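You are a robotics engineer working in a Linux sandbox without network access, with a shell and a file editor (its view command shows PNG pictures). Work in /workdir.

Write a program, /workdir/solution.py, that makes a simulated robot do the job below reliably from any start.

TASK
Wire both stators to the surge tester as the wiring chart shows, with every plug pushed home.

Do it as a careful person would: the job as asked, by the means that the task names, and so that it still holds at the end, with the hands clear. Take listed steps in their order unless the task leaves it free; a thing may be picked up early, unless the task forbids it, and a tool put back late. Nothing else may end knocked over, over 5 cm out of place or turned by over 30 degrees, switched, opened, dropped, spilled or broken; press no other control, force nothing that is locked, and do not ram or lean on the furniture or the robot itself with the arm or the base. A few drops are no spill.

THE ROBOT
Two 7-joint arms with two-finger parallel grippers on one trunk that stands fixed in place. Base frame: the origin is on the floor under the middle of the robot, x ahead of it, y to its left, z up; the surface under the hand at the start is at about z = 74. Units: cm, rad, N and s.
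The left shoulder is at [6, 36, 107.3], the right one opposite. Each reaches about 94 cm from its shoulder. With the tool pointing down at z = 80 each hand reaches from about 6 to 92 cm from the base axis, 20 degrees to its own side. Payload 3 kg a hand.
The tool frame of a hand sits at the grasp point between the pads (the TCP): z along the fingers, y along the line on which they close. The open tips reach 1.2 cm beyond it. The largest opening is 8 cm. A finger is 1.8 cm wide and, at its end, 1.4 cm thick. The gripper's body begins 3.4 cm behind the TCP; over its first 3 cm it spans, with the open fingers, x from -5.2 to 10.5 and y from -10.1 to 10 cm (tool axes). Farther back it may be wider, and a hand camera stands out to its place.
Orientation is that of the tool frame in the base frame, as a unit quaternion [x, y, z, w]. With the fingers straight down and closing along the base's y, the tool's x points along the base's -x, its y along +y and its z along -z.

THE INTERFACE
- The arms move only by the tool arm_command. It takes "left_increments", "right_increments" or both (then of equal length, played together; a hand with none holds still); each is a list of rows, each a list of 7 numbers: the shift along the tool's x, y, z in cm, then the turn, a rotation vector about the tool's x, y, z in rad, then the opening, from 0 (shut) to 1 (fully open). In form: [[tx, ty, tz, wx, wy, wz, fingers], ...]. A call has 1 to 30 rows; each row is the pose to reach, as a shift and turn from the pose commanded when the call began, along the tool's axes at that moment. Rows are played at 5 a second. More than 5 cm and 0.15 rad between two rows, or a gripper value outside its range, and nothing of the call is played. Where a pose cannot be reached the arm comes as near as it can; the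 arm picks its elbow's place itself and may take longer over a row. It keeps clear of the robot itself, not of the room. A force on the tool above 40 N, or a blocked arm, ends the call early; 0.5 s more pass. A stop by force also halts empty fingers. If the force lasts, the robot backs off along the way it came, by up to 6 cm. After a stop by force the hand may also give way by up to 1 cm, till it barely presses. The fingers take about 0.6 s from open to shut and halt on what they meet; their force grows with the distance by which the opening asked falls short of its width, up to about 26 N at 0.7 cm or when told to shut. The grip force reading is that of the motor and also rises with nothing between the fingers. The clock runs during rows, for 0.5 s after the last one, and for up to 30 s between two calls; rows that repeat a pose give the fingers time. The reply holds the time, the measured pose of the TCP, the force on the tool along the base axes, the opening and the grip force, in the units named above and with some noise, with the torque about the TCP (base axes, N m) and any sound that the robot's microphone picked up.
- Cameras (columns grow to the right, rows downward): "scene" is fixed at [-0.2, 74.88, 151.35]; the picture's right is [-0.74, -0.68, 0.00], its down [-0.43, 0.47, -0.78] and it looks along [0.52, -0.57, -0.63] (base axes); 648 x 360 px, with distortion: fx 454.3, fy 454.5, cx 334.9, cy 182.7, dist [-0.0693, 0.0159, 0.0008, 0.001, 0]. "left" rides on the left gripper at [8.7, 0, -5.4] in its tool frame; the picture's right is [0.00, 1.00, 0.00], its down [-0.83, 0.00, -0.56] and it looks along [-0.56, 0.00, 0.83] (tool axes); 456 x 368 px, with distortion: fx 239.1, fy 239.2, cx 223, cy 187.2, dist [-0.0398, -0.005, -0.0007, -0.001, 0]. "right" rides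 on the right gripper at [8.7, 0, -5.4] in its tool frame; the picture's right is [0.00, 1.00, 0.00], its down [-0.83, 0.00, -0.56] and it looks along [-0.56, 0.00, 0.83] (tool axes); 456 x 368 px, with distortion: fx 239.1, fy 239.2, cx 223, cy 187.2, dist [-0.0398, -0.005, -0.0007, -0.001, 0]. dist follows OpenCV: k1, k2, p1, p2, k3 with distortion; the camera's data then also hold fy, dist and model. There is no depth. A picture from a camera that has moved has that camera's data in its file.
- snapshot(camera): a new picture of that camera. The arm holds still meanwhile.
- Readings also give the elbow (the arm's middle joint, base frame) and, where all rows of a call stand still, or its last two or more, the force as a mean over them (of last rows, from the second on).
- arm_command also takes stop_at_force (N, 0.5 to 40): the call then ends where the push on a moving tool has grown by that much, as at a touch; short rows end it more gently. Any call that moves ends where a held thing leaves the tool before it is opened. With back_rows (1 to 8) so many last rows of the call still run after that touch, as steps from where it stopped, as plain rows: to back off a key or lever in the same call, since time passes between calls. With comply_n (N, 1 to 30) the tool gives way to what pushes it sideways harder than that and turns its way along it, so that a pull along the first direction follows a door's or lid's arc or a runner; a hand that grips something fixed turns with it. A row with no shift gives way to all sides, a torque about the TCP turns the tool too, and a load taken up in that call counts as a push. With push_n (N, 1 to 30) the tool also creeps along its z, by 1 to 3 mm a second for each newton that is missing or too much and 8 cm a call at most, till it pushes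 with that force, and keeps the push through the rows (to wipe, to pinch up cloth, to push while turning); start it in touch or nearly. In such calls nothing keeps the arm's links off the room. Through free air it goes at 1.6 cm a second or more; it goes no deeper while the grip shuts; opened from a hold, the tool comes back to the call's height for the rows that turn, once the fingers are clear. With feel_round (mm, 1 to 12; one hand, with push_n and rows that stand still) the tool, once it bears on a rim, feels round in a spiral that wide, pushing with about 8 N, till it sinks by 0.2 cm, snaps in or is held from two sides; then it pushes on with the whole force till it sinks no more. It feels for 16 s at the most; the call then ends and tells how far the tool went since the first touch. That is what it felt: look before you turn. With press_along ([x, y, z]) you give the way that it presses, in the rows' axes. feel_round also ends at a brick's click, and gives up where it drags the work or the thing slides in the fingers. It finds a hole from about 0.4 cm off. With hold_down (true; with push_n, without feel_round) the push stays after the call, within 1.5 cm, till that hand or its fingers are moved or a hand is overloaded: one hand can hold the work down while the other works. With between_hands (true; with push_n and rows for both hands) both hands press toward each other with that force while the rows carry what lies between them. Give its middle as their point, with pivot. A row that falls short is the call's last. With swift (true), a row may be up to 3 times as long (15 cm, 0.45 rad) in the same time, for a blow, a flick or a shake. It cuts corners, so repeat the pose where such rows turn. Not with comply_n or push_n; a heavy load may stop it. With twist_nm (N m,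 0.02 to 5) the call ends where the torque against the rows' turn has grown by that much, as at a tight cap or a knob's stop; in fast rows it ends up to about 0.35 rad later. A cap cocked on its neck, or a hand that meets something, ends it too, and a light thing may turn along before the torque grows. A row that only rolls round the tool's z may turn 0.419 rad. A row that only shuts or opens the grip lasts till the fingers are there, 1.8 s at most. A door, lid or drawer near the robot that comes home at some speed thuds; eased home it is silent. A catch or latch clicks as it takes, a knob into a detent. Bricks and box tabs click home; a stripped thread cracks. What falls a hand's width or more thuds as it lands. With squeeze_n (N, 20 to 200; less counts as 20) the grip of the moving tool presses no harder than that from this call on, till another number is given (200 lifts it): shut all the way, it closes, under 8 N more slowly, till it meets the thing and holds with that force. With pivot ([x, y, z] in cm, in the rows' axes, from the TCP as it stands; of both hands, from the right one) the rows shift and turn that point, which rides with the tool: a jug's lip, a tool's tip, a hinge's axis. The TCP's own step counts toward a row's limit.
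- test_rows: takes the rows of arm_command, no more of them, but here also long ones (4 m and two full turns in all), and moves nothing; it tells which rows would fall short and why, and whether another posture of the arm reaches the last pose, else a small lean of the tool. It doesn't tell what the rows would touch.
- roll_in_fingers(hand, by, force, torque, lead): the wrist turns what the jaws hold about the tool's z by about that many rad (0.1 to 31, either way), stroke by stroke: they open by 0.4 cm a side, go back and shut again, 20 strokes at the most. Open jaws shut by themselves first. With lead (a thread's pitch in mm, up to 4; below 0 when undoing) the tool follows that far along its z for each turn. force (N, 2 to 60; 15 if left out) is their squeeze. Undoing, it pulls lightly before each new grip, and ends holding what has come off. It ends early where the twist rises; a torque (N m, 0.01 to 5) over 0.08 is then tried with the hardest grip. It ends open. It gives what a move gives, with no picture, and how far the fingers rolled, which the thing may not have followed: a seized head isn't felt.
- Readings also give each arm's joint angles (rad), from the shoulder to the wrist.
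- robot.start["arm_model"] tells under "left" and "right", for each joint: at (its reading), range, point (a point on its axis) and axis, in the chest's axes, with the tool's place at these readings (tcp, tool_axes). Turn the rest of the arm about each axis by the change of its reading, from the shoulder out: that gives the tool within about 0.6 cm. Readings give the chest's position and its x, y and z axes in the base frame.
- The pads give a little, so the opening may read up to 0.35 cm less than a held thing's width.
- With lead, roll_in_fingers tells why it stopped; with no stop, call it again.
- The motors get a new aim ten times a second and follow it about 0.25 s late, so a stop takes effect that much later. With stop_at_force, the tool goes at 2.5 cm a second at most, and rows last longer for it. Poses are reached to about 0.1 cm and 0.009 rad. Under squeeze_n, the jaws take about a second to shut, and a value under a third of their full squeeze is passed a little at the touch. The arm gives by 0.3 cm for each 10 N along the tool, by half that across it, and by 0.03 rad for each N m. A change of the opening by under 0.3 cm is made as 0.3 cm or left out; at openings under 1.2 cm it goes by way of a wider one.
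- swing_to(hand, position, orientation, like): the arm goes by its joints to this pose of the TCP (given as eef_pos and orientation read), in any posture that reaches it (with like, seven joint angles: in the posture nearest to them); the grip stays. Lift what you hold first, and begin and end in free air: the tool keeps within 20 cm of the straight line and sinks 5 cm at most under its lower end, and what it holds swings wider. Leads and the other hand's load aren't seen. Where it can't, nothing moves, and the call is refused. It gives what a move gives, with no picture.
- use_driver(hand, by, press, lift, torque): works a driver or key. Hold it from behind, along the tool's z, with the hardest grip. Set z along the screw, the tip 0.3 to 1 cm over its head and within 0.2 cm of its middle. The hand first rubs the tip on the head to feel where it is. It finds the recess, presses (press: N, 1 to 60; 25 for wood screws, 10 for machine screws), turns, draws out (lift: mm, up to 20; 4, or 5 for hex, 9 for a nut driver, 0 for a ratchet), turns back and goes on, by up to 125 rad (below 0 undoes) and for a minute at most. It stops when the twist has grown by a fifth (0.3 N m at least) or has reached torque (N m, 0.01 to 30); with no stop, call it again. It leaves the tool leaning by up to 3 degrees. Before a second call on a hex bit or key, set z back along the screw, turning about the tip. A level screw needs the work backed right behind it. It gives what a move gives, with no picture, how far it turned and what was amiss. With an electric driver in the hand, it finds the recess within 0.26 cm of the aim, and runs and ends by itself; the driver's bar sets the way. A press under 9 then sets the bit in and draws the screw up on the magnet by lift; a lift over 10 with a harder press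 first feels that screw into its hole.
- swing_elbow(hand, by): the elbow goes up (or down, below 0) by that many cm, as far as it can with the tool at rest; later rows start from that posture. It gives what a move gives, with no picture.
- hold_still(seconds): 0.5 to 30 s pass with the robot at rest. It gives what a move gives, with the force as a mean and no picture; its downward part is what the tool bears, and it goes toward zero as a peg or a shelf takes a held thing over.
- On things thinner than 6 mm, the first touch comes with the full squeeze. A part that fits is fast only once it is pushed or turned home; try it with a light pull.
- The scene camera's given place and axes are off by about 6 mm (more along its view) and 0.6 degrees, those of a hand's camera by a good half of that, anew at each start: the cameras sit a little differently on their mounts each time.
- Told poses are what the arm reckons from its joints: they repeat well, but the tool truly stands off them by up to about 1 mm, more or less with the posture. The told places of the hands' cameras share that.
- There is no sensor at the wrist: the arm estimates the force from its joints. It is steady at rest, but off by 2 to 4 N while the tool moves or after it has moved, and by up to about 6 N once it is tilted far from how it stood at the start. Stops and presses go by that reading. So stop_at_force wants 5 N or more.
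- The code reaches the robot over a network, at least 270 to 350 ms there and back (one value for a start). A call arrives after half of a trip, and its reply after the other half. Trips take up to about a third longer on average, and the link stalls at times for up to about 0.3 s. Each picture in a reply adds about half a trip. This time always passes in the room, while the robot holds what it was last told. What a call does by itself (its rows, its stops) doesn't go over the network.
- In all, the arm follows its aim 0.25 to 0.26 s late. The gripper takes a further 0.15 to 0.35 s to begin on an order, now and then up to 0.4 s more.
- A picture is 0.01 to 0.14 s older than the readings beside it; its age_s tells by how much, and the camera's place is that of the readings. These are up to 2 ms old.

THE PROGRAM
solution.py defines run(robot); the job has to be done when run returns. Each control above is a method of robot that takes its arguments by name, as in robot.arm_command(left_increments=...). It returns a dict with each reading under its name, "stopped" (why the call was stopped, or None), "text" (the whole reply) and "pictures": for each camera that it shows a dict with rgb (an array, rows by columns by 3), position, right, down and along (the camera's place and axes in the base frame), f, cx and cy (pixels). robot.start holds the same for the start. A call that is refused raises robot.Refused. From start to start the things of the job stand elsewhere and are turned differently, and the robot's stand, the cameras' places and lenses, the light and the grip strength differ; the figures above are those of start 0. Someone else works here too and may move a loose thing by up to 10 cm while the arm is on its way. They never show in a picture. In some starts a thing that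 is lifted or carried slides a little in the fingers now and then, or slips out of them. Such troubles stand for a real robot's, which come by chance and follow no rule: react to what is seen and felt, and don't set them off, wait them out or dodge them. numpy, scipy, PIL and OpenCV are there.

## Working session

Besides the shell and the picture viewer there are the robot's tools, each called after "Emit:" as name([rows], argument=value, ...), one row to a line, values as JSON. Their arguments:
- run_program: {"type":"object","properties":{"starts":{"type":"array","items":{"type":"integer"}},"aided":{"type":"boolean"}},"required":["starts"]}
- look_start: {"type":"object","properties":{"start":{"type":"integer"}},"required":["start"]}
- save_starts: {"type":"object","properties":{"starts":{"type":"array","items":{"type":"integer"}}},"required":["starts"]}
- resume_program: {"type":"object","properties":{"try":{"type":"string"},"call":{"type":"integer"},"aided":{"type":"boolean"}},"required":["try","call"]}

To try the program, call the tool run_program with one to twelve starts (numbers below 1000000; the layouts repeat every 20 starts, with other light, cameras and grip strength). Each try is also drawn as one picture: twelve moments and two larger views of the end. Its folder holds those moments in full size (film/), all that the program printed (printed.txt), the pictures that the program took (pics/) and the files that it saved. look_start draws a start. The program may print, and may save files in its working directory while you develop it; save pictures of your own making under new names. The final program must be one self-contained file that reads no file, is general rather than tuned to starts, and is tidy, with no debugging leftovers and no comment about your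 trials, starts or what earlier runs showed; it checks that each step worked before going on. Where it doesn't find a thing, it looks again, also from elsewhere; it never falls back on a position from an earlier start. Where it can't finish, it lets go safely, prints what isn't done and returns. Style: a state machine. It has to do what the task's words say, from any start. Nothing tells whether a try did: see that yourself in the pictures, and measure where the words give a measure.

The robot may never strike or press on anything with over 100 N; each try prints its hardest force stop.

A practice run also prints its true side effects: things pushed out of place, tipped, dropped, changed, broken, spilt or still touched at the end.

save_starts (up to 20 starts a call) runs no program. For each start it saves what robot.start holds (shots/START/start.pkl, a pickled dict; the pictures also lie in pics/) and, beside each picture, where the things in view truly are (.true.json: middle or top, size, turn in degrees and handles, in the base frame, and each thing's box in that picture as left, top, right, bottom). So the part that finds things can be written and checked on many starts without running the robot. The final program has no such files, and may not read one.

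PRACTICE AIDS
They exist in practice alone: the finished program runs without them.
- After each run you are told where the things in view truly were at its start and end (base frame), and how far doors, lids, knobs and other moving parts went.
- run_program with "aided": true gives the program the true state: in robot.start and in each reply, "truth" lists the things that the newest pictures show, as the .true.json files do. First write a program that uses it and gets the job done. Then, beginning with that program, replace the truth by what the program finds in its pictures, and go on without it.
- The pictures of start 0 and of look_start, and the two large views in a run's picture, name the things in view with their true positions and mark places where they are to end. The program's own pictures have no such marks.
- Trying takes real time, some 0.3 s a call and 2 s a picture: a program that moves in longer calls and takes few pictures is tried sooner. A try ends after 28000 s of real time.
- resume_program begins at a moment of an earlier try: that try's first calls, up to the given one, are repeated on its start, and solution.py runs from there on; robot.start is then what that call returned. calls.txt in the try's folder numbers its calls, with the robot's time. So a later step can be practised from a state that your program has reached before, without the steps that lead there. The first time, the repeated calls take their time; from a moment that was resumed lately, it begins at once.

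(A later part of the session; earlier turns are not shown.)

Emit:
run_program(starts=[100,101,102,103,104,105,106,107,108,109,110,111], aided=false)

```text
start 100: the program ran to its end; ended at 2051 s after 926 calls; force stops 0; side effects: none; picture: runs/034_start100/film.png
truly, at the start (base frame, cm): red test lead middle [33.2, 33.9, 74.3]; red plug middle [36.8, 22.8, 74.6], turned 128.0 degrees; red plug middle [40.4, 24.7, 74.6], turned 133.0 degrees; red test lead middle [56.0, -35.0, 74.3]; red plug middle [54.0, -23.6, 74.6], turned 92.0 degrees; red plug middle [58.0, -23.6, 74.6], turned 93.0 degrees; yellow test lead middle [49.2, -39.1, 74.3]; yellow plug middle [46.7, -27.8, 74.6], turned 154.0 degrees; yellow plug middle [49.7, -27.5, 74.6], turned 97.0 degrees; yellow test lead middle [63.1, 32.5, 74.3]; yellow plug middle [61.3, 21.0, 74.6], turned 96.0 degrees; yellow plug middle [65.3, 21.1, 74.6], turned 88.0 degrees; blue test lead middle [72.8, -32.7, 74.3]; blue plug middle [68.2, -22.0, 74.6], turned 97.0 degrees; blue plug middle [72.1, -21.1, 74.6], turned 108.0 degrees; blue test lead middle [47.6, 33.0, 74.3]
truly, at the end (base frame, cm): red test lead middle [58.7, 0.6, 82.9]; red plug middle [51.1, -3.6, 81.1], turned 86.0 degrees; red plug middle [59.1, 9.5, 80.1], turned -94.0 degrees; red test lead middle [51.9, 9.2, 82.0]; red plug middle [59.1, 13.3, 80.1], turned -90.0 degrees; red plug middle [51.0, 12.8, 81.1], turned 84.0 degrees; yellow test lead middle [58.9, 11.6, 83.5]; yellow plug middle [51.0, 9.0, 81.1], turned 95.0 degrees; yellow plug middle [59.1, 5.7, 80.1], turned -90.0 degrees; yellow test lead middle [51.5, 1.7, 82.8]; yellow plug middle [59.1, 1.9, 80.1], turned -91.0 degrees;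 yellow plug middle [51.1, -7.4, 81.1], turned 90.0 degrees; blue test lead middle [50.7, -5.3, 84.6]; blue plug middle [51.2, -11.2, 81.1], turned -89.0 degrees; blue plug middle [59.1, -5.7, 80.1], turned 88.0 degrees; blue test lead middle [58.0, 6.2, 84.8]

start 101: the program ran to its end; ended at 1741 s after 801 calls; force stops 0; side effects: none; picture: runs/034_start101/film.png
truly, at the start (base frame, cm): red test lead middle [37.8, 24.9, 74.3]; red plug middle [36.7, 13.3, 74.6], turned 96.0 degrees; red plug middle [40.7, 13.6, 74.6], turned 98.0 degrees; red test lead middle [58.9, -42.1, 74.3]; red plug middle [54.4, -31.4, 74.6], turned 106.0 degrees; red plug middle [58.3, -30.5, 74.6], turned 106.0 degrees; yellow test lead middle [45.9, -46.9, 74.3]; yellow plug middle [46.3, -35.2, 74.6], turned 84.0 degrees; yellow plug middle [50.3, -36.1, 74.6], turned 74.0 degrees; yellow test lead middle [63.1, 27.0, 74.3]; yellow plug middle [61.9, 15.6, 74.6], turned 92.0 degrees; yellow plug middle [65.9, 15.7, 74.6], turned 92.0 degrees; blue test lead middle [70.0, -46.3, 74.3]; blue plug middle [64.5, -36.1, 74.6], turned 102.0 degrees; blue plug middle [68.3, -34.8, 74.6], turned 113.0 degrees; blue test lead middle [50.0, 26.3, 74.3]
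truly, at the end (base frame, cm): red test lead middle [57.2, 7.2, 80.7]; red plug middle [59.1, 3.3, 80.1], turned 88.0 degrees; red plug middle [51.3, 5.2, 81.1], turned -87.0 degrees; red test lead middle [51.6, -3.0, 82.3]; red plug middle [51.2, -11.2, 81.1], turned -89.0 degrees; red plug middle [59.1, -0.5, 80.1], turned 90.0 degrees; yellow test lead middle [58.3, -14.9, 82.5]; yellow plug middle [59.0, -8.1, 80.1], turned 91.0 degrees; yellow plug middle [51.1, -15.0, 81.1], turned -90.0 degrees; yellow test lead middle [50.3, -3.2, 82.9]; yellow plug middle [51.2, 1.4, 81.1], turned -92.0 degrees; yellow plug middle [59.0, -4.3, 80.1], turned 94.0 degrees; blue test lead middle [49.5, -15.2, 83.6]; blue plug middle [51.1, -18.7, 81.1], turned -84.0 degrees; blue plug middle [59.0, -15.7, 80.1], turned 87.0 degrees; blue test lead middle [51.0, -8.4, 82.4]

start 102: the program ran to its end; ended at 1706 s after 772 calls; force stops 0; side effects: none; picture: runs/034_start102/film.png
truly, at the start (base frame, cm): red test lead middle [30.4, 28.6, 74.1]; red plug middle [34.3, 17.6, 74.6], turned -155.0 degrees; red plug middle [37.8, 19.6, 74.6], turned -159.0 degrees; red test lead middle [55.1, -40.3, 74.3]; red plug middle [54.3, -28.7, 74.6], turned 84.0 degrees; red plug middle [58.3, -29.2, 74.6], turned 85.0 degrees; yellow test lead middle [48.7, -40.9, 74.3]; yellow plug middle [45.3, -29.8, 74.6], turned 106.0 degrees; yellow plug middle [49.3, -29.3, 74.6], turned 96.0 degrees; yellow test lead middle [69.8, 29.3, 74.3]; yellow plug middle [68.0, 17.8, 74.6], turned 96.0 degrees; yellow plug middle [72.0, 17.9, 74.6], turned 88.0 degrees; blue test lead middle [61.6, -43.0, 74.3]; blue plug middle [63.3, -31.6, 74.6], turned 65.0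 degrees; blue plug middle [67.1, -32.8, 74.6], turned 77.0 degrees; blue test lead middle [51.9, 32.4, 74.4]
truly, at the end (base frame, cm): red test lead middle [58.0, -4.5, 82.9]; red plug middle [50.4, -7.5, 81.1], turned 87.0 degrees; red plug middle [58.5, 3.8, 80.1], turned -92.0 degrees; red test lead middle [56.8, 12.9, 84.5]; red plug middle [50.4, 8.9, 81.1], turned 96.0 degrees; red plug middle [58.4, 7.6, 80.1], turned -89.0 degrees; yellow test lead middle [58.5, 6.6, 85.6]; yellow plug middle [50.3, 5.1, 81.1], turned 95.0 degrees; yellow plug middle [58.6, 0.0, 80.1], turned -89.0 degrees; yellow test lead middle [49.8, -3.7, 83.1]; yellow plug middle [58.7, -3.8, 80.1], turned -90.0 degrees; yellow plug middle [50.4, -11.3, 81.1], turned 93.0 degrees; blue test lead middle [49.7, -11.2, 83.5]; blue plug middle [50.4, -15.1, 81.1], turned -88.0 degrees; blue plug middle [58.9, -11.4, 80.1], turned 88.0 degrees; blue test lead middle [49.8, -4.5, 83.7]

start 103: the program ran to its end; ended at 1801 s after 817 calls; force stops 0; side effects: none; picture: runs/034_start103/film.png
truly, at the start (base frame, cm): red test lead middle [42.0, 21.6, 74.3]; red plug middle [42.7, 10.0, 74.6], turned 105.0 degrees; red plug middle [46.6, 11.0, 74.6], turned 107.0 degrees; red test lead middle [59.9, -48.4, 74.3]; red plug middle [57.8, -37.0, 74.6], turned 93.0 degrees; red plug middle [61.8, -37.0, 74.6], turned 93.0 degrees; yellow test lead middle [52.9, -48.6, 74.3]; yellow plug middle [50.5, -37.2, 74.6], turned 98.0 degrees; yellow plug middle [54.5, -37.0, 74.6], turned 88.0 degrees; yellow test lead middle [74.1, 22.0, 74.3]; yellow plug middle [69.9, 11.2, 74.6], turned 83.0 degrees; yellow plug middle [73.8, 10.4, 74.6], turned 75.0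 degrees; blue test lead middle [73.7, -51.9, 74.3]; blue plug middle [71.6, -40.5, 74.6], turned 83.0 degrees; blue plug middle [75.6, -40.5, 74.6], turned 95.0 degrees; blue test lead middle [54.0, 19.8, 74.3]
truly, at the end (base frame, cm): red test lead middle [61.4, 1.0, 80.7]; red plug middle [63.7, -2.2, 80.1], turned 93.0 degrees; red plug middle [56.3, -1.9, 81.1], turned -87.0 degrees; red test lead middle [62.2, -14.6, 82.8]; red plug middle [63.7, -6.0, 80.1], turned 92.0 degrees; red plug middle [55.5, -18.3, 81.1], turned -90.0 degrees; yellow test lead middle [55.5, -15.8, 83.1]; yellow plug middle [55.3, -22.1, 81.1], turned -90.0 degrees; yellow plug middle [63.7, -13.6, 80.1], turned 89.0 degrees; yellow test lead middle [56.2, -11.2, 82.4]; yellow plug middle [56.1, -5.7, 81.1], turned -91.0 degrees; yellow plug middle [63.7, -9.8, 80.1], turned 93.0 degrees; blue test lead middle [55.0, -20.1, 83.7]; blue plug middle [55.1, -25.9, 81.1], turned -86.0 degrees; blue plug middle [63.7, -21.2, 80.1], turned 87.0 degrees; blue test lead middle [61.2, -9.7, 83.5]

start 104: the program ran to its end; ended at 1879 s after 852 calls; force stops 0; side effects: none; picture: runs/034_start104/film.png
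truly, at the start (base frame, cm): red test lead middle [46.1, 33.2, 74.3]; red plug middle [41.1, 22.7, 74.6], turned 76.0 degrees; red plug middle [45.0, 21.6, 74.6], turned 78.0 degrees; red test lead middle [60.1, -38.8, 74.4]; red plug middle [58.8, -27.7, 74.6], turned 49.0 degrees; red plug middle [60.8, -27.1, 74.6], turned 20.0 degrees; yellow test lead middle [54.0, -33.8, 74.3]; yellow plug middle [51.7, -22.4, 74.6], turned 99.0 degrees; yellow plug middle [55.7, -22.3, 74.6], turned 87.0 degrees; yellow test lead middle [69.4, 40.0, 74.3]; yellow plug middle [66.6, 28.7, 74.6], turned 88.0 degrees; yellow plug middle [70.6, 28.4, 74.6], turned 83.0 degrees; blue test lead middle [64.8, -40.1, 74.4]; blue plug middle [67.2, -28.6, 74.6], turned 23.0 degrees; blue plug middle [70.4, -30.1, 74.6], turned 114.0 degrees; blue test lead middle [53.8, 35.7, 74.3]
truly, at the end (base frame, cm): red test lead middle [55.5, 10.2, 82.7]; red plug middle [55.4, 13.5, 81.1], turned -93.0 degrees; red plug middle [64.1, 13.3, 80.1], turned 99.0 degrees; red test lead middle [55.2, 5.4, 83.3]; red plug middle [55.3, -2.9, 81.1], turned -88.0 degrees; red plug middle [64.0, 9.5, 80.1], turned 86.0 degrees; yellow test lead middle [63.2, 11.3, 83.0]; yellow plug middle [55.4, 9.7, 81.1], turned 94.0 degrees; yellow plug middle [64.0, 5.7, 80.1], turned -89.0 degrees; yellow test lead middle [54.9, 1.4, 83.9]; yellow plug middle [64.0, 1.9, 80.1], turned -89.0 degrees; yellow plug middle [55.3, -6.7, 81.1], turned 92.0 degrees; blue test lead middle [64.2, 4.8, 83.1]; blue plug middle [55.4, 5.9, 81.1], turned 97.0 degrees; blue plug middle [64.1, -1.9, 80.1], turned -88.0 degrees; blue test lead middle [62.7, -11.9, 82.9]

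start 105: the program ran to its end; ended at 1789 s after 817 calls; force stops 0; side effects: none; picture: runs/034_start105/film.png
truly, at the start (base frame, cm): red test lead middle [48.9, 32.6, 74.3]; red plug middle [44.0, 22.1, 74.6], turned 76.0 degrees; red plug middle [47.9, 21.1, 74.6], turned 79.0 degrees; red test lead middle [68.0, -39.1, 74.3]; red plug middle [64.0, -28.3, 74.6], turned 103.0 degrees; red plug middle [68.0, -27.6, 74.6], turned 103.0 degrees; yellow test lead middle [59.7, -32.8, 74.3]; yellow plug middle [55.9, -21.8, 74.6], turned 105.0 degrees; yellow plug middle [59.8, -21.2, 74.6], turned 95.0 degrees; yellow test lead middle [73.5, 33.3, 74.4]; yellow plug middle [75.5, 21.9, 74.6], turned -161.0 degrees; yellow plug middle [79.4, 23.3, 74.6], turned -161.0 degrees; blue test lead middle [77.9, -38.3, 74.3]; blue plug middle [73.0, -27.8, 74.6], turned 98.0 degrees; blue plug middle [76.9, -26.8, 74.6], turned 110.0 degrees; blue test lead middle [63.6, 32.0, 74.3]
truly, at the end (base frame, cm): red test lead middle [60.7, 6.0, 82.8]; red plug middle [68.8, 9.0, 80.1], turned -91.0 degrees; red plug middle [60.4, -2.5, 81.1], turned 92.0 degrees; red test lead middle [66.8, 17.8, 83.3]; red plug middle [60.4, 13.9, 81.1], turned 97.0 degrees; red plug middle [69.0, 12.8, 80.1], turned -88.0 degrees; yellow test lead middle [60.1, 3.7, 82.6]; yellow plug middle [68.6, 5.2, 80.1], turned -91.0 degrees; yellow plug middle [60.4, 10.1, 81.1], turned 89.0 degrees; yellow test lead middle [66.5, -7.0, 83.2]; yellow plug middle [60.3, -6.3, 81.1], turned 87.0 degrees; yellow plug middle [68.5, 1.4, 80.1], turned -92.0 degrees; blue test lead middle [68.6, 4.5, 83.1]; blue plug middle [60.3, 6.3, 81.1], turned 94.0 degrees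; blue plug middle [68.3, -2.3, 80.1], turned -90.0 degrees; blue test lead middle [61.0, -2.7, 83.9]

start 106: the program ran to its end; ended at 1715 s after 771 calls; force stops 0; side effects: none; picture: runs/034_start106/film.png
truly, at the start (base frame, cm): red test lead middle [39.1, 37.5, 74.3]; red plug middle [37.0, 26.1, 74.6], turned 91.0 degrees; red plug middle [41.0, 26.0, 74.6], turned 93.0 degrees; red test lead middle [54.9, -32.7, 74.3]; red plug middle [53.4, -21.2, 74.6], turned 90.0 degrees; red plug middle [57.4, -21.4, 74.6], turned 90.0 degrees; yellow test lead middle [47.7, -36.6, 74.3]; yellow plug middle [45.1, -25.3, 74.6], turned 99.0 degrees; yellow plug middle [49.1, -25.1, 74.6], turned 89.0 degrees; yellow test lead middle [70.4, 36.3, 74.3]; yellow plug middle [65.8, 25.6, 74.6], turned 81.0 degrees; yellow plug middle [69.7, 24.7, 74.6], turned 73.0 degrees; blue test lead middle [68.7, -34.5, 74.3]; blue plug middle [62.9, -24.5, 74.6], turned 103.0 degrees; blue plug middle [66.7, -23.1, 74.6], turned 115.0 degrees; blue test lead middle [50.9, 38.0, 74.3]
truly, at the end (base frame, cm): red test lead middle [50.5, 11.2, 82.1]; red plug middle [50.1, 16.0, 81.1], turned -95.0 degrees; red plug middle [57.8, 13.9, 80.1], turned 99.0 degrees; red test lead middle [56.8, 2.6, 81.9]; red plug middle [57.8, 10.1, 80.1], turned 91.0 degrees; red plug middle [49.5, -0.4, 81.1], turned -90.0 degrees; yellow test lead middle [58.3, 12.9, 85.3]; yellow plug middle [49.9, 12.2, 81.1], turned 95.0 degrees; yellow plug middle [57.8, 6.3, 80.1], turned -89.0 degrees; yellow test lead middle [50.1, 3.7, 82.6]; yellow plug middle [57.8, 2.5, 80.1], turned -91.0 degrees; yellow plug middle [49.4, -4.2, 81.1], turned 89.0 degrees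; blue test lead middle [48.2, -4.9, 83.4]; blue plug middle [49.3, -8.1, 81.1], turned -88.0 degrees; blue plug middle [57.8, -5.1, 80.1], turned 91.0 degrees; blue test lead middle [49.6, 2.9, 83.1]

start 107: the program ran to its end; ended at 2083 s after 945 calls; force stops 0; side effects: none; picture: runs/034_start107/film.png
truly, at the start (base frame, cm): red test lead middle [47.8, 41.6, 74.3]; red plug middle [45.5, 30.2, 74.6], turned 90.0 degrees; red plug middle [49.5, 30.1, 74.6], turned 92.0 degrees; red test lead middle [64.7, -33.6, 74.3]; red plug middle [63.3, -22.1, 74.6], turned 89.0 degrees; red plug middle [67.3, -22.3, 74.6], turned 90.0 degrees; yellow test lead middle [57.0, -33.9, 74.3]; yellow plug middle [56.0, -22.3, 74.6], turned 91.0 degrees; yellow plug middle [60.0, -22.7, 74.6], turned 81.0 degrees; yellow test lead middle [70.9, 39.5, 74.4]; yellow plug middle [74.0, 28.1, 74.6], turned -65.0 degrees; yellow plug middle [77.7, 30.3, 74.6], turned -45.0 degrees; blue test lead middle [75.2, -28.3, 74.3]; blue plug middle [77.4, -16.9, 74.6], turned 62.0 degrees; blue plug middle [81.1, -18.3, 74.6], turned 74.0 degrees; blue test lead middle [56.5, 38.0, 74.3]
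truly, at the end (base frame, cm): red test lead middle [68.6, 5.9, 83.2]; red plug middle [60.0, 1.9, 81.1], turned 84.0 degrees; red plug middle [68.2, 13.8, 80.1], turned -91.0 degrees; red test lead middle [66.0, 22.7, 84.4]; red plug middle [59.5, 18.3, 81.1], turned 98.0 degrees; red plug middle [68.1, 17.6, 80.1], turned -87.0 degrees; yellow test lead middle [60.6, 7.3, 83.7]; yellow plug middle [68.4, 10.0, 80.1], turned -91.0 degrees; yellow plug middle [59.6, 14.5, 81.1], turned 91.0 degrees; yellow test lead middle [68.0, -1.5, 84.4]; yellow plug middle [68.5, 6.2, 80.1], turned 91.0 degrees; yellow plug middle [60.1, -1.9, 81.1], turned -91.0 degrees; blue test lead middle [68.1, 9.9, 83.6]; blue plug middle [59.7, 10.7, 81.1], turned 94.0 degrees; blue plug middle [68.6, 2.4, 80.1], turned -89.0 degrees; blue test lead middle [67.4, -7.5, 83.7]

start 108: the program ran to its end; ended at 2079 s after 973 calls; force stops 0; side effects: none; picture: runs/034_start108/film.png
truly, at the start (base frame, cm): red test lead middle [33.1, 38.2, 74.3]; red plug middle [33.9, 26.6, 74.6], turned 105.0 degrees; red plug middle [37.8, 27.6, 74.6], turned 108.0 degrees; red test lead middle [54.1, -40.1, 74.4]; red plug middle [54.6, -28.7, 74.6], turned -104.0 degrees; red plug middle [58.3, -29.1, 74.6], turned 87.0 degrees; yellow test lead middle [49.6, -33.7, 74.4]; yellow plug middle [46.5, -22.5, 74.6], turned 169.0 degrees; yellow plug middle [50.4, -22.2, 74.6], turned 174.0 degrees; yellow test lead middle [63.4, 36.7, 74.3]; yellow plug middle [63.4, 25.1, 74.6], turned 105.0 degrees; yellow plug middle [67.3, 25.8, 74.6], turned 97.0 degrees; blue test lead middle [69.0, -37.5, 74.3]; blue plug middle [65.9, -26.3, 74.6], turned 89.0 degrees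; blue plug middle [69.9, -25.9, 74.6], turned 101.0 degrees; blue test lead middle [48.7, 36.7, 74.3]
truly, at the end (base frame, cm): red test lead middle [58.4, 1.3, 82.9]; red plug middle [50.6, -1.7, 81.1], turned 77.0 degrees; red plug middle [59.0, 9.6, 80.1], turned -93.0 degrees; red test lead middle [57.7, 18.6, 84.9]; red plug middle [50.6, 14.7, 81.1], turned 97.0 degrees; red plug middle [59.1, 13.4, 80.1], turned -89.0 degrees; yellow test lead middle [57.8, -5.6, 83.3]; yellow plug middle [58.7, 2.0, 80.1], turned 90.0 degrees; yellow plug middle [50.7, -5.5, 81.1], turned -90.0 degrees; yellow test lead middle [51.0, 5.4, 82.1]; yellow plug middle [50.6, 10.9, 81.1], turned -91.0 degrees; yellow plug middle [58.8, 5.8, 80.1], turned 95.0 degrees; blue test lead middle [50.0, -4.7, 82.6]; blue plug middle [50.7, -9.4, 81.1], turned -84.0 degrees; blue plug middle [58.4, -5.6, 80.1], turned 91.0 degrees; blue test lead middle [56.1, 6.3, 83.5]

start 109: the program ran to its end; ended at 2357 s after 1117 calls; force stops 0; side effects: none; picture: runs/034_start109/film.png
truly, at the start (base frame, cm): red test lead middle [56.1, 32.8, 74.3]; red plug middle [54.3, 21.3, 74.6], turned 93.0 degrees; red plug middle [58.3, 21.4, 74.6], turned 95.0 degrees; red test lead middle [69.2, -42.1, 74.6]; red plug middle [67.4, -30.3, 74.6], turned -117.0 degrees; red plug middle [72.6, -31.0, 74.6], turned -100.0 degrees; yellow test lead middle [64.5, -42.1, 74.3]; yellow plug middle [60.6, -31.2, 74.6], turned 108.0 degrees; yellow plug middle [64.5, -30.5, 74.6], turned 94.0 degrees; yellow test lead middle [81.3, 28.3, 74.3]; yellow plug middle [76.6, 17.7, 74.6], turned 81.0 degrees; yellow plug middle [80.5, 16.7, 74.6], turned 73.0 degrees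; blue test lead middle [71.8, -40.1, 74.6]; blue plug middle [78.0, -30.6, 74.6], turned -39.0 degrees; blue plug middle [79.9, -31.9, 74.6], turned -27.0 degrees; blue test lead middle [62.3, 30.9, 74.3]
truly, at the end (base frame, cm): red test lead middle [64.9, 5.6, 83.7]; red plug middle [65.4, 8.9, 81.1], turned -94.0 degrees; red plug middle [72.9, 8.4, 80.1], turned 95.0 degrees; red test lead middle [69.0, -1.4, 91.0]; red plug middle [73.1, 4.6, 80.1], turned 179.0 degrees; red plug middle [65.4, -7.5, 81.1], turned 91.0 degrees; yellow test lead middle [65.6, -1.3, 82.1]; yellow plug middle [73.3, 0.8, 80.1], turned -92.0 degrees; yellow plug middle [65.4, 5.1, 81.1], turned 88.0 degrees; yellow test lead middle [64.7, -5.1, 81.8]; yellow plug middle [73.5, -3.0, 80.1], turned -91.0 degrees; yellow plug middle [65.4, -11.4, 81.1], turned 93.0 degrees; blue test lead middle [73.7, -0.2, 83.2]; blue plug middle [65.4, 1.3, 81.1], turned 97.0 degrees; blue plug middle [73.6, -6.8, 80.1], turned -86.0 degrees; blue test lead middle [72.7, -16.8, 82.6]

start 110: the program ran to its end; ended at 1839 s after 823 calls; force stops 0; side effects: none; picture: runs/034_start110/film.png
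truly, at the start (base frame, cm): red test lead middle [40.4, 39.0, 74.3]; red plug middle [33.1, 29.6, 74.6], turned 61.0 degrees; red plug middle [35.1, 29.4, 74.6], turned 58.0 degrees; red test lead middle [50.9, -34.5, 74.3]; red plug middle [49.2, -23.1, 74.6], turned 91.0 degrees; red plug middle [53.2, -23.2, 74.6], turned 92.0 degrees; yellow test lead middle [41.2, -34.2, 74.4]; yellow plug middle [41.7, -22.5, 74.6], turned 0.0 degrees; yellow plug middle [45.6, -23.5, 74.6], turned 4.0 degrees; yellow test lead middle [59.5, 34.4, 74.3]; yellow plug middle [57.3, 23.1, 74.6], turned 94.0 degrees; yellow plug middle [61.3, 23.0, 74.6], turned 85.0 degrees; blue test lead middle [61.1, -36.6, 74.3]; blue plug middle [61.8, -25.0, 74.6], turned 69.0 degrees; blue plug middle [65.7, -26.0, 74.6], turned 81.0 degrees; blue test lead middle [42.8, 38.7, 74.5]
truly, at the end (base frame, cm): red test lead middle [54.2, 1.2, 84.2]; red plug middle [45.3, -2.1, 81.1], turned 82.0 degrees; red plug middle [54.0, 9.6, 80.1], turned -91.0 degrees; red test lead middle [50.9, 18.7, 84.7]; red plug middle [44.5, 14.2, 81.2], turned 96.0 degrees; red plug middle [54.1, 13.4, 80.1], turned -88.0 degrees; yellow test lead middle [53.1, 12.1, 86.0]; yellow plug middle [44.7, 10.4, 81.1], turned 94.0 degrees; yellow plug middle [54.0, 5.8, 80.1], turned -90.0 degrees; yellow test lead middle [53.3, -5.5, 83.0]; yellow plug middle [45.4, -5.9, 81.1], turned 88.0 degrees; yellow plug middle [53.9, 2.0, 80.1], turned -93.0 degrees; blue test lead middle [44.9, -4.5, 83.4]; blue plug middle [45.6, -9.7, 81.1], turned -88.0 degrees; blue plug middle [53.8, -5.5, 80.1], turned 85.0 degrees; blue test lead middle [45.6, -1.2, 82.0]

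start 111: the program ran to its end; ended at 1808 s after 798 calls; force stops 0; side effects: none; picture: runs/034_start111/film.png
truly, at the start (base frame, cm): red test lead middle [55.8, 32.5, 74.4]; red plug middle [49.3, 23.0, 74.6], turned 15.0 degrees; red plug middle [52.7, 21.1, 74.6], turned -10.0 degrees; red test lead middle [69.2, -41.8, 74.3]; red plug middle [68.8, -30.3, 74.6], turned 85.0 degrees; red plug middle [72.7, -30.8, 74.6], turned 85.0 degrees; yellow test lead middle [60.7, -38.5, 74.3]; yellow plug middle [60.3, -26.9, 74.6], turned 88.0 degrees; yellow plug middle [64.3, -27.4, 74.6], turned 78.0 degrees; yellow test lead middle [83.7, 30.2, 74.3]; yellow plug middle [80.8, 19.0, 74.6], turned 90.0 degrees; yellow plug middle [84.8, 18.7, 74.6], turned 82.0 degrees; blue test lead middle [85.0, -39.0, 74.3]; blue plug middle [82.6, -27.7, 74.6], turned 85.0 degrees; blue plug middle [86.6, -27.5, 74.6], turned 97.0 degrees; blue test lead middle [60.8, 34.9, 74.3]
truly, at the end (base frame, cm): red test lead middle [67.0, 0.9, 83.0]; red plug middle [74.8, 4.1, 80.1], turned -91.0 degrees; red plug middle [65.4, -7.5, 81.1], turned 89.0 degrees; red test lead middle [69.2, 3.3, 82.2]; red plug middle [75.0, 7.9, 80.1], turned -89.0 degrees; red plug middle [65.4, 8.9, 81.1], turned 96.0 degrees; yellow test lead middle [72.8, -11.1, 82.2]; yellow plug middle [74.6, -3.5, 80.1], turned 90.0 degrees; yellow plug middle [65.3, -11.3, 81.1], turned -90.0 degrees; yellow test lead middle [66.1, -0.2, 82.6]; yellow plug middle [65.4, 5.1, 81.1], turned -94.0 degrees; yellow plug middle [74.7, 0.3, 80.1], turned 98.0 degrees; blue test lead middle [65.2, -10.0, 83.0]; blue plug middle [65.3, -15.1, 81.1], turned -87.0 degrees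; blue plug middle [74.4, -11.1, 80.1], turned 88.0 degrees; blue test lead middle [74.6, 0.2, 83.5]
```

```bash
cd /workdir/runs; for d in 034_*; do echo "== $d: $(head -c 400 $d/printed.txt)"; done; ls 034_start100 034_start100/film; ls 034_start100/pics | sort -n | tail -12; tail -5 034_start100/calls.txt; cmp ../solution.py 034_start100/solution.py && echo same; ls ../dev
```

```text
== 034_start100: 
== 034_start101: 
== 034_start102: 
== 034_start103: 
== 034_start104: 
== 034_start105: 
== 034_start106: 
== 034_start107: 
== 034_start108: 
== 034_start109: 
== 034_start110: 
== 034_start111: 
034_start100:
calls.txt
film
film.png
pics
printed.txt
solution.py

034_start100/film:
00_0s.png
01_58s.png
02_122s.png
03_169s.png
04_300s.png
05_465s.png
06_721s.png
07_936s.png
08_1170s.png
09_1367s.png
10_1687s.png
11_2051s.png
962_right.json
962_right.png
965_right.json
965_right.png
982_left.json
982_left.png
984_left.json
984_left.png
987_right.json
987_right.png
990_right.json
990_right.png
922 2038.5 s snapshot
923 2044.7 s arm_command
924 2046.1 s arm_command
925 2046.5 s snapshot
926 2050.6 s arm_command
same
base.py
brief.sh
build.py
cam.py
charts20.pkl
crops.py
debug.py
ed.py
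exp1.py
exp2.py
exp3.py
exp4.py
exp5.py
exp6.py
grips.py
hard.txt
joints.py
kin.py
lib.py
m.png
m2.png
mk6.py
mont.py
names.py
o0.png
o1.png
o2.png
o2.py
over.py
parts
parts_016
parts_020
parts_022
parts_023
parts_024
parts_028
parts_033
parts_034
pics.py
rows20.pkl
solution_034.py
t_46.py
t_cord.py
t_crowd.py
t_free.py
t_ins.py
t_insp.py
t_ly.py
t_ly2.py
t_ly3.py
t_opt.py
t_opt2.py
t_pin.py
t_show.py
t_tip.py
x_cord.py
x_cord2.py
x_slide.py
x_stop.py
```

View /workdir/runs/034_start109/film.png

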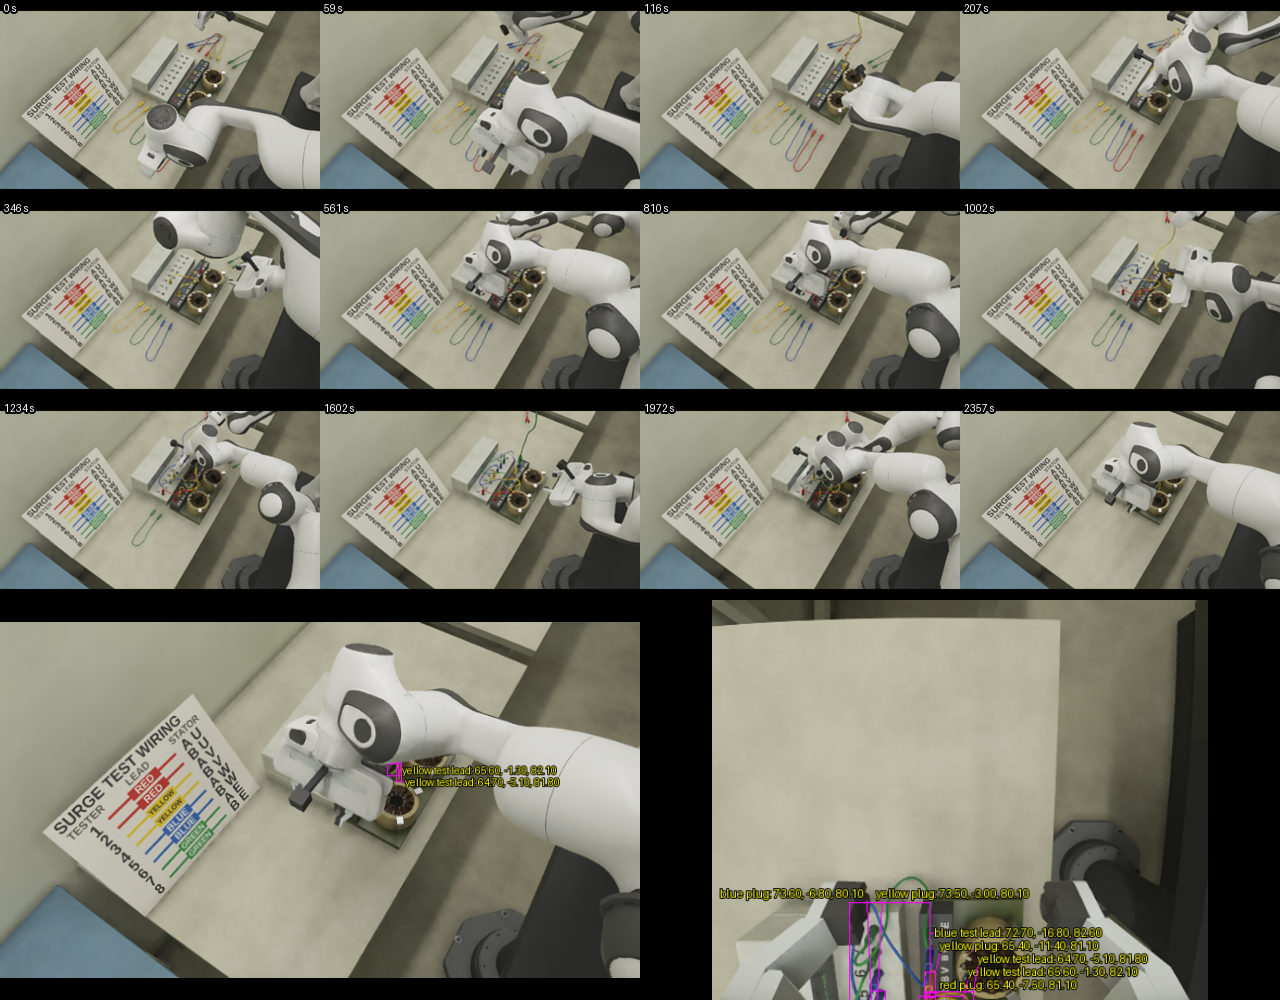

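```bash
cd /workdir/runs; python3 - <<'E'
import glob,cv2,numpy as np
for part,rng in enumerate((range(100,106),range(106,112))):
    ims=[]
    for n in rng:
        fs=sorted(glob.glob(f'034_start{n}/pics/*.png'),key=lambda f:int(f.split('/')[-1].split('_')[0]))[-4:]
        im=cv2.imread(fs[0])[60:270,70:390]; im=cv2.resize(im,None,fx=2.6,fy=2.6,interpolation=cv2.INTER_CUBIC)
        cv2.putText(im,str(n),(8,30),0,1,(0,0,255),2); ims.append(im)
    cv2.imwrite(f'/tmp/e{part}.png',np.vstack([np.hstack(ims[i:i+2]) for i in (0,2,4)]))
E
cat ../dev/parts/20_camera.py; grep -n "^class Plug" -A50 ../dev/parts/40_plugs.py; grep -n "^def fit_plug" -A45 ../dev/parts/40_plugs.py; cat 034_start100/pics/990_right.json
```

```text
# ---------------------------------------------------------------- cameras

class View:
    """A picture with its camera. mount_error is the camera's shift and turn on its mount, in its own axes."""

    def __init__(self, picture, hand=None, mount_error=np.zeros(6)):
        self.hand = hand
        self.rgb = np.asarray(picture["rgb"], np.float32)
        u, _, vt = np.linalg.svd(np.column_stack([picture["right"], picture["down"], picture["along"]]))
        self.told = np.array(picture["position"], float), u @ vt
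        self.focal = np.array([picture["f"], picture.get("fy", picture["f"])])
        self.centre = np.array([picture["cx"], picture["cy"]])
        self.dist = np.array(picture.get("dist", np.zeros(5)), float)
        self.correct(mount_error)

    def correct(self, mount_error):
        position, axes = self.told
        self.position, self.axes = position + axes @ mount_error[:3], axes @ turn(mount_error[3:])

    def project(self, points):
        """Pixels of points in the base frame; points out of the field of view go far outside the picture."""
        local = (np.asarray(points, float) - self.position) @ self.axes
        depth = np.maximum(local[..., 2], 1e-3)
        x, y = local[..., 0] / depth, local[..., 1] / depth
        r2 = np.minimum(x * x + y * y, 2.5)
        k1, k2, p1, p2, k3 = self.dist
        gain = 1 + r2 * (k1 + r2 * (k2 + r2 * k3))
        u = x * gain + 2 * p1 * x * y + p2 * (r2 + 2 * x * x)
        v = y * gain + p1 * (r2 + 2 * y * y) + 2 * p2 * x * y
        return np.clip(np.stack([u, v], -1) * self.focal + self.centre, -5000, 5000)

    def ray(self, pixels):
        pixels = np.asarray(pixels, float)
        matrix = np.array([[self.focal[0], 0, self.centre[0]], [0, self.focal[1], self.centre[1]], [0, 0, 1]])
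        flat = cv2.undistortPoints(pixels.reshape(-1, 1, 2), matrix, self.dist).reshape(-1, 2)
        rays = np.c_[flat, np.ones(len(flat))] @ self.axes.T
        return (rays / np.linalg.norm(rays, axis=1)[:, None]).reshape(pixels.shape[:-1] + (3,))

    def at_height(self, pixels, z):
        rays = self.ray(pixels)
        return self.position + rays * ((z - self.position[2]) / rays[..., 2])[..., None]

    def sees(self, points, margin=3):
        pixels = self.project(points)
        return np.all((pixels > margin) & (pixels < np.array(self.rgb.shape[1::-1]) - 1 - margin), axis=-1)

    def sample(self, points, image=None):
        """The picture's values at a two-dimensional array of points."""
        pixels = self.project(points).astype(np.float32)
        return cv2.remap(self.rgb if image is None else image, pixels[..., 0], pixels[..., 1], cv2.INTER_LINEAR)


def level_grid(centre, half_x, half_y, step):
    """Points of a level rectangle, indexed by x, then y."""
    nx, ny = int(round(half_x / step)), int(round(half_y / step))
    x, y = np.meshgrid(np.arange(-nx, nx + 1) * step, np.arange(-ny, ny + 1) * step, indexing="ij")
    return np.asarray(centre, float) + np.stack([x, y, np.zeros_like(x)], -1)
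38:class Plug:
39-    """A plug's pose: the middle of its body, and its axes with z toward the pin."""
40-
41-    def __init__(self, middle, axes, support=0.0):
42-        self.middle, self.axes, self.support = np.asarray(middle, float), axes, support
43-
44-    def at(self, local):
45-        return self.middle + np.asarray(local, float) @ self.axes.T
46-
47-    def moved(self, change):
48-        return Plug(self.at(change[:3]), self.axes @ turn(change[3:]))
49-
50-    def seen_from(self, position, axes):
51-        return Plug((self.middle - position) @ axes, axes.T @ self.axes, self.support)
52-
53-    def carried_by(self, position, axes):
54-        return Plug(position + axes @ self.middle, axes @ self.axes, self.support)
55-
56-    @property
57-    def axis(self):
58-        return self.axes[:, 2]
59-
60-    @property
61-    def tip(self):
62-        return self.at([0, 0, BODY_LENGTH / 2 + PIN_LENGTH])
63-
64-
65-def facing_of(plug):
66-    """The level axes, nearest to those of the base, in which the flats of a hanging plug lie square."""
67-    level = turn(np.cross(plug.axis, -UP)) @ plug.axes
68-    return turn(((np.arctan2(level[1, 0], level[0, 0]) + np.pi / 4) % (np.pi / 2) - np.pi / 4) * UP)
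69-
70-
71-def pitch_of(plug, facing):
72-    """How far a hanging plug's pin points forward, in degrees."""
73-    return np.degrees(np.arctan2(plug.axis @ facing[:, 0], -plug.axis[2]))
74-
75-
76-def outline(view, plug, count=90):
77-    """Points of the body's outline in the plug's axes with their outward normals in the picture, but for pin and cord."""
78-    pixels = view.project(plug.at(BODY_CORNERS))
79-    hull = cv2.convexHull(pixels.astype(np.float32), returnPoints=False).ravel()
80-    loop = np.r_[hull, hull[0]]
81-    sides = np.diff(pixels[loop], axis=0)
82-    run = np.r_[0, np.cumsum(np.linalg.norm(sides, axis=1))]
83-    stations = (np.arange(count) + 0.5) / count * run[-1]
84-    local = np.column_stack([np.interp(stations, run, BODY_CORNERS[loop, k]) for k in range(3)])
85-    normals = sides[np.searchsorted(run, stations) - 1] @ np.array([[0, -1], [1, 0]])
86-    normals /= np.linalg.norm(normals, axis=1)[:, None] + 1e-9
87-    points = view.project(plug.at(local))
88-    normals *= np.sign(((points - pixels.mean(0)) * normals).sum(1))[:, None]
115:def fit_plug(views, shares, guess, spread, reaches=(8, 5, 3, 2, 2)):
116-    """Fit a plug's outline to pictures. spread is how far it may be from the guess, along and about its own axes."""
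117-    change = np.zeros(6)
118-    for reach in reaches:
119-        plug, marks, tried = guess.moved(change), [], 0
120-        for view, share in zip(views, shares):
121-            local, normals = outline(view, plug)
122-            if len(local) < 10:
123-                return Plug(guess.middle, guess.axes)
124-            points = view.project(plug.at(local))
125-            offsets, plain = find_edges(view, share, points, normals, reach)
126-            marks.append((view, local[plain], normals[plain], (points + normals * offsets[:, None])[plain]))
127-            tried += len(local)
128-
129-        def misfit(trial):
130-            moved = guess.moved(trial)
131-            return np.concatenate([((view.project(moved.at(local)) - edges) * normals).sum(1)
132-                                   for view, local, normals, edges in marks])
133-
134-        for _ in range(3):
135-            errors = misfit(change)
136-            slopes = np.column_stack([(misfit(change + 1e-4 * d) - errors) / 1e-4 for d in np.eye(6)])
137-            weights = 1 / (1 + (errors / (0.25 * reach)) ** 2) / 0.7 ** 2
138-            firmness = np.diag(1 / np.square(spread))
139-            change = change - np.linalg.solve(slopes.T @ (slopes * weights[:, None]) + firmness,
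140-                                              slopes.T @ (errors * weights) + firmness @ change)
141-    plug = guess.moved(change)
142-    plug.support = np.exp(-0.5 * (misfit(change) / 0.6) ** 2).sum() / tried
143-    return plug
144-
145-
146-def thick_spots(share, least, most=6):
147-    """The patches of a colour that are at least so many pixels in radius: middle, radius and lengthwise direction."""
148-    radius = cv2.distanceTransform((share > 0.45).astype(np.uint8), cv2.DIST_L2, 5)
149-    spots = []
150-    while radius.max() >= least and len(spots) < most:
151-        peak = np.unravel_index(np.argmax(radius), radius.shape)
152-        labels, _ = ndimage.label(radius > 0.7 * radius[peak])
153-        core = labels == labels[peak]
154-        pixels = np.argwhere(core)[:, ::-1]
155-        spread = pixels - pixels.mean(0)
156-        spots.append((pixels.mean(0), radius[peak], np.linalg.eigh(spread.T @ spread)[1][:, 1]))
157-        radius[cv2.distanceTransform((~core).astype(np.uint8), cv2.DIST_L2, 5) < 1.2 * radius[peak]] = 0
158-    return spots
159-
160-
{"position": [67.64, -6.15, 108.35], "right": [-0.0071, -1.0, -0.0007], "down": [-0.824, 0.0055, 0.5666], "along": [-0.5666, 0.0045, -0.824], "f": 239.1, "cx": 223.0, "cy": 187.2, "fy": 239.2, "dist": [-0.0398, -0.005, -0.0007, -0.001, 0], "model": "radial", "age_s": 0.034}
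```

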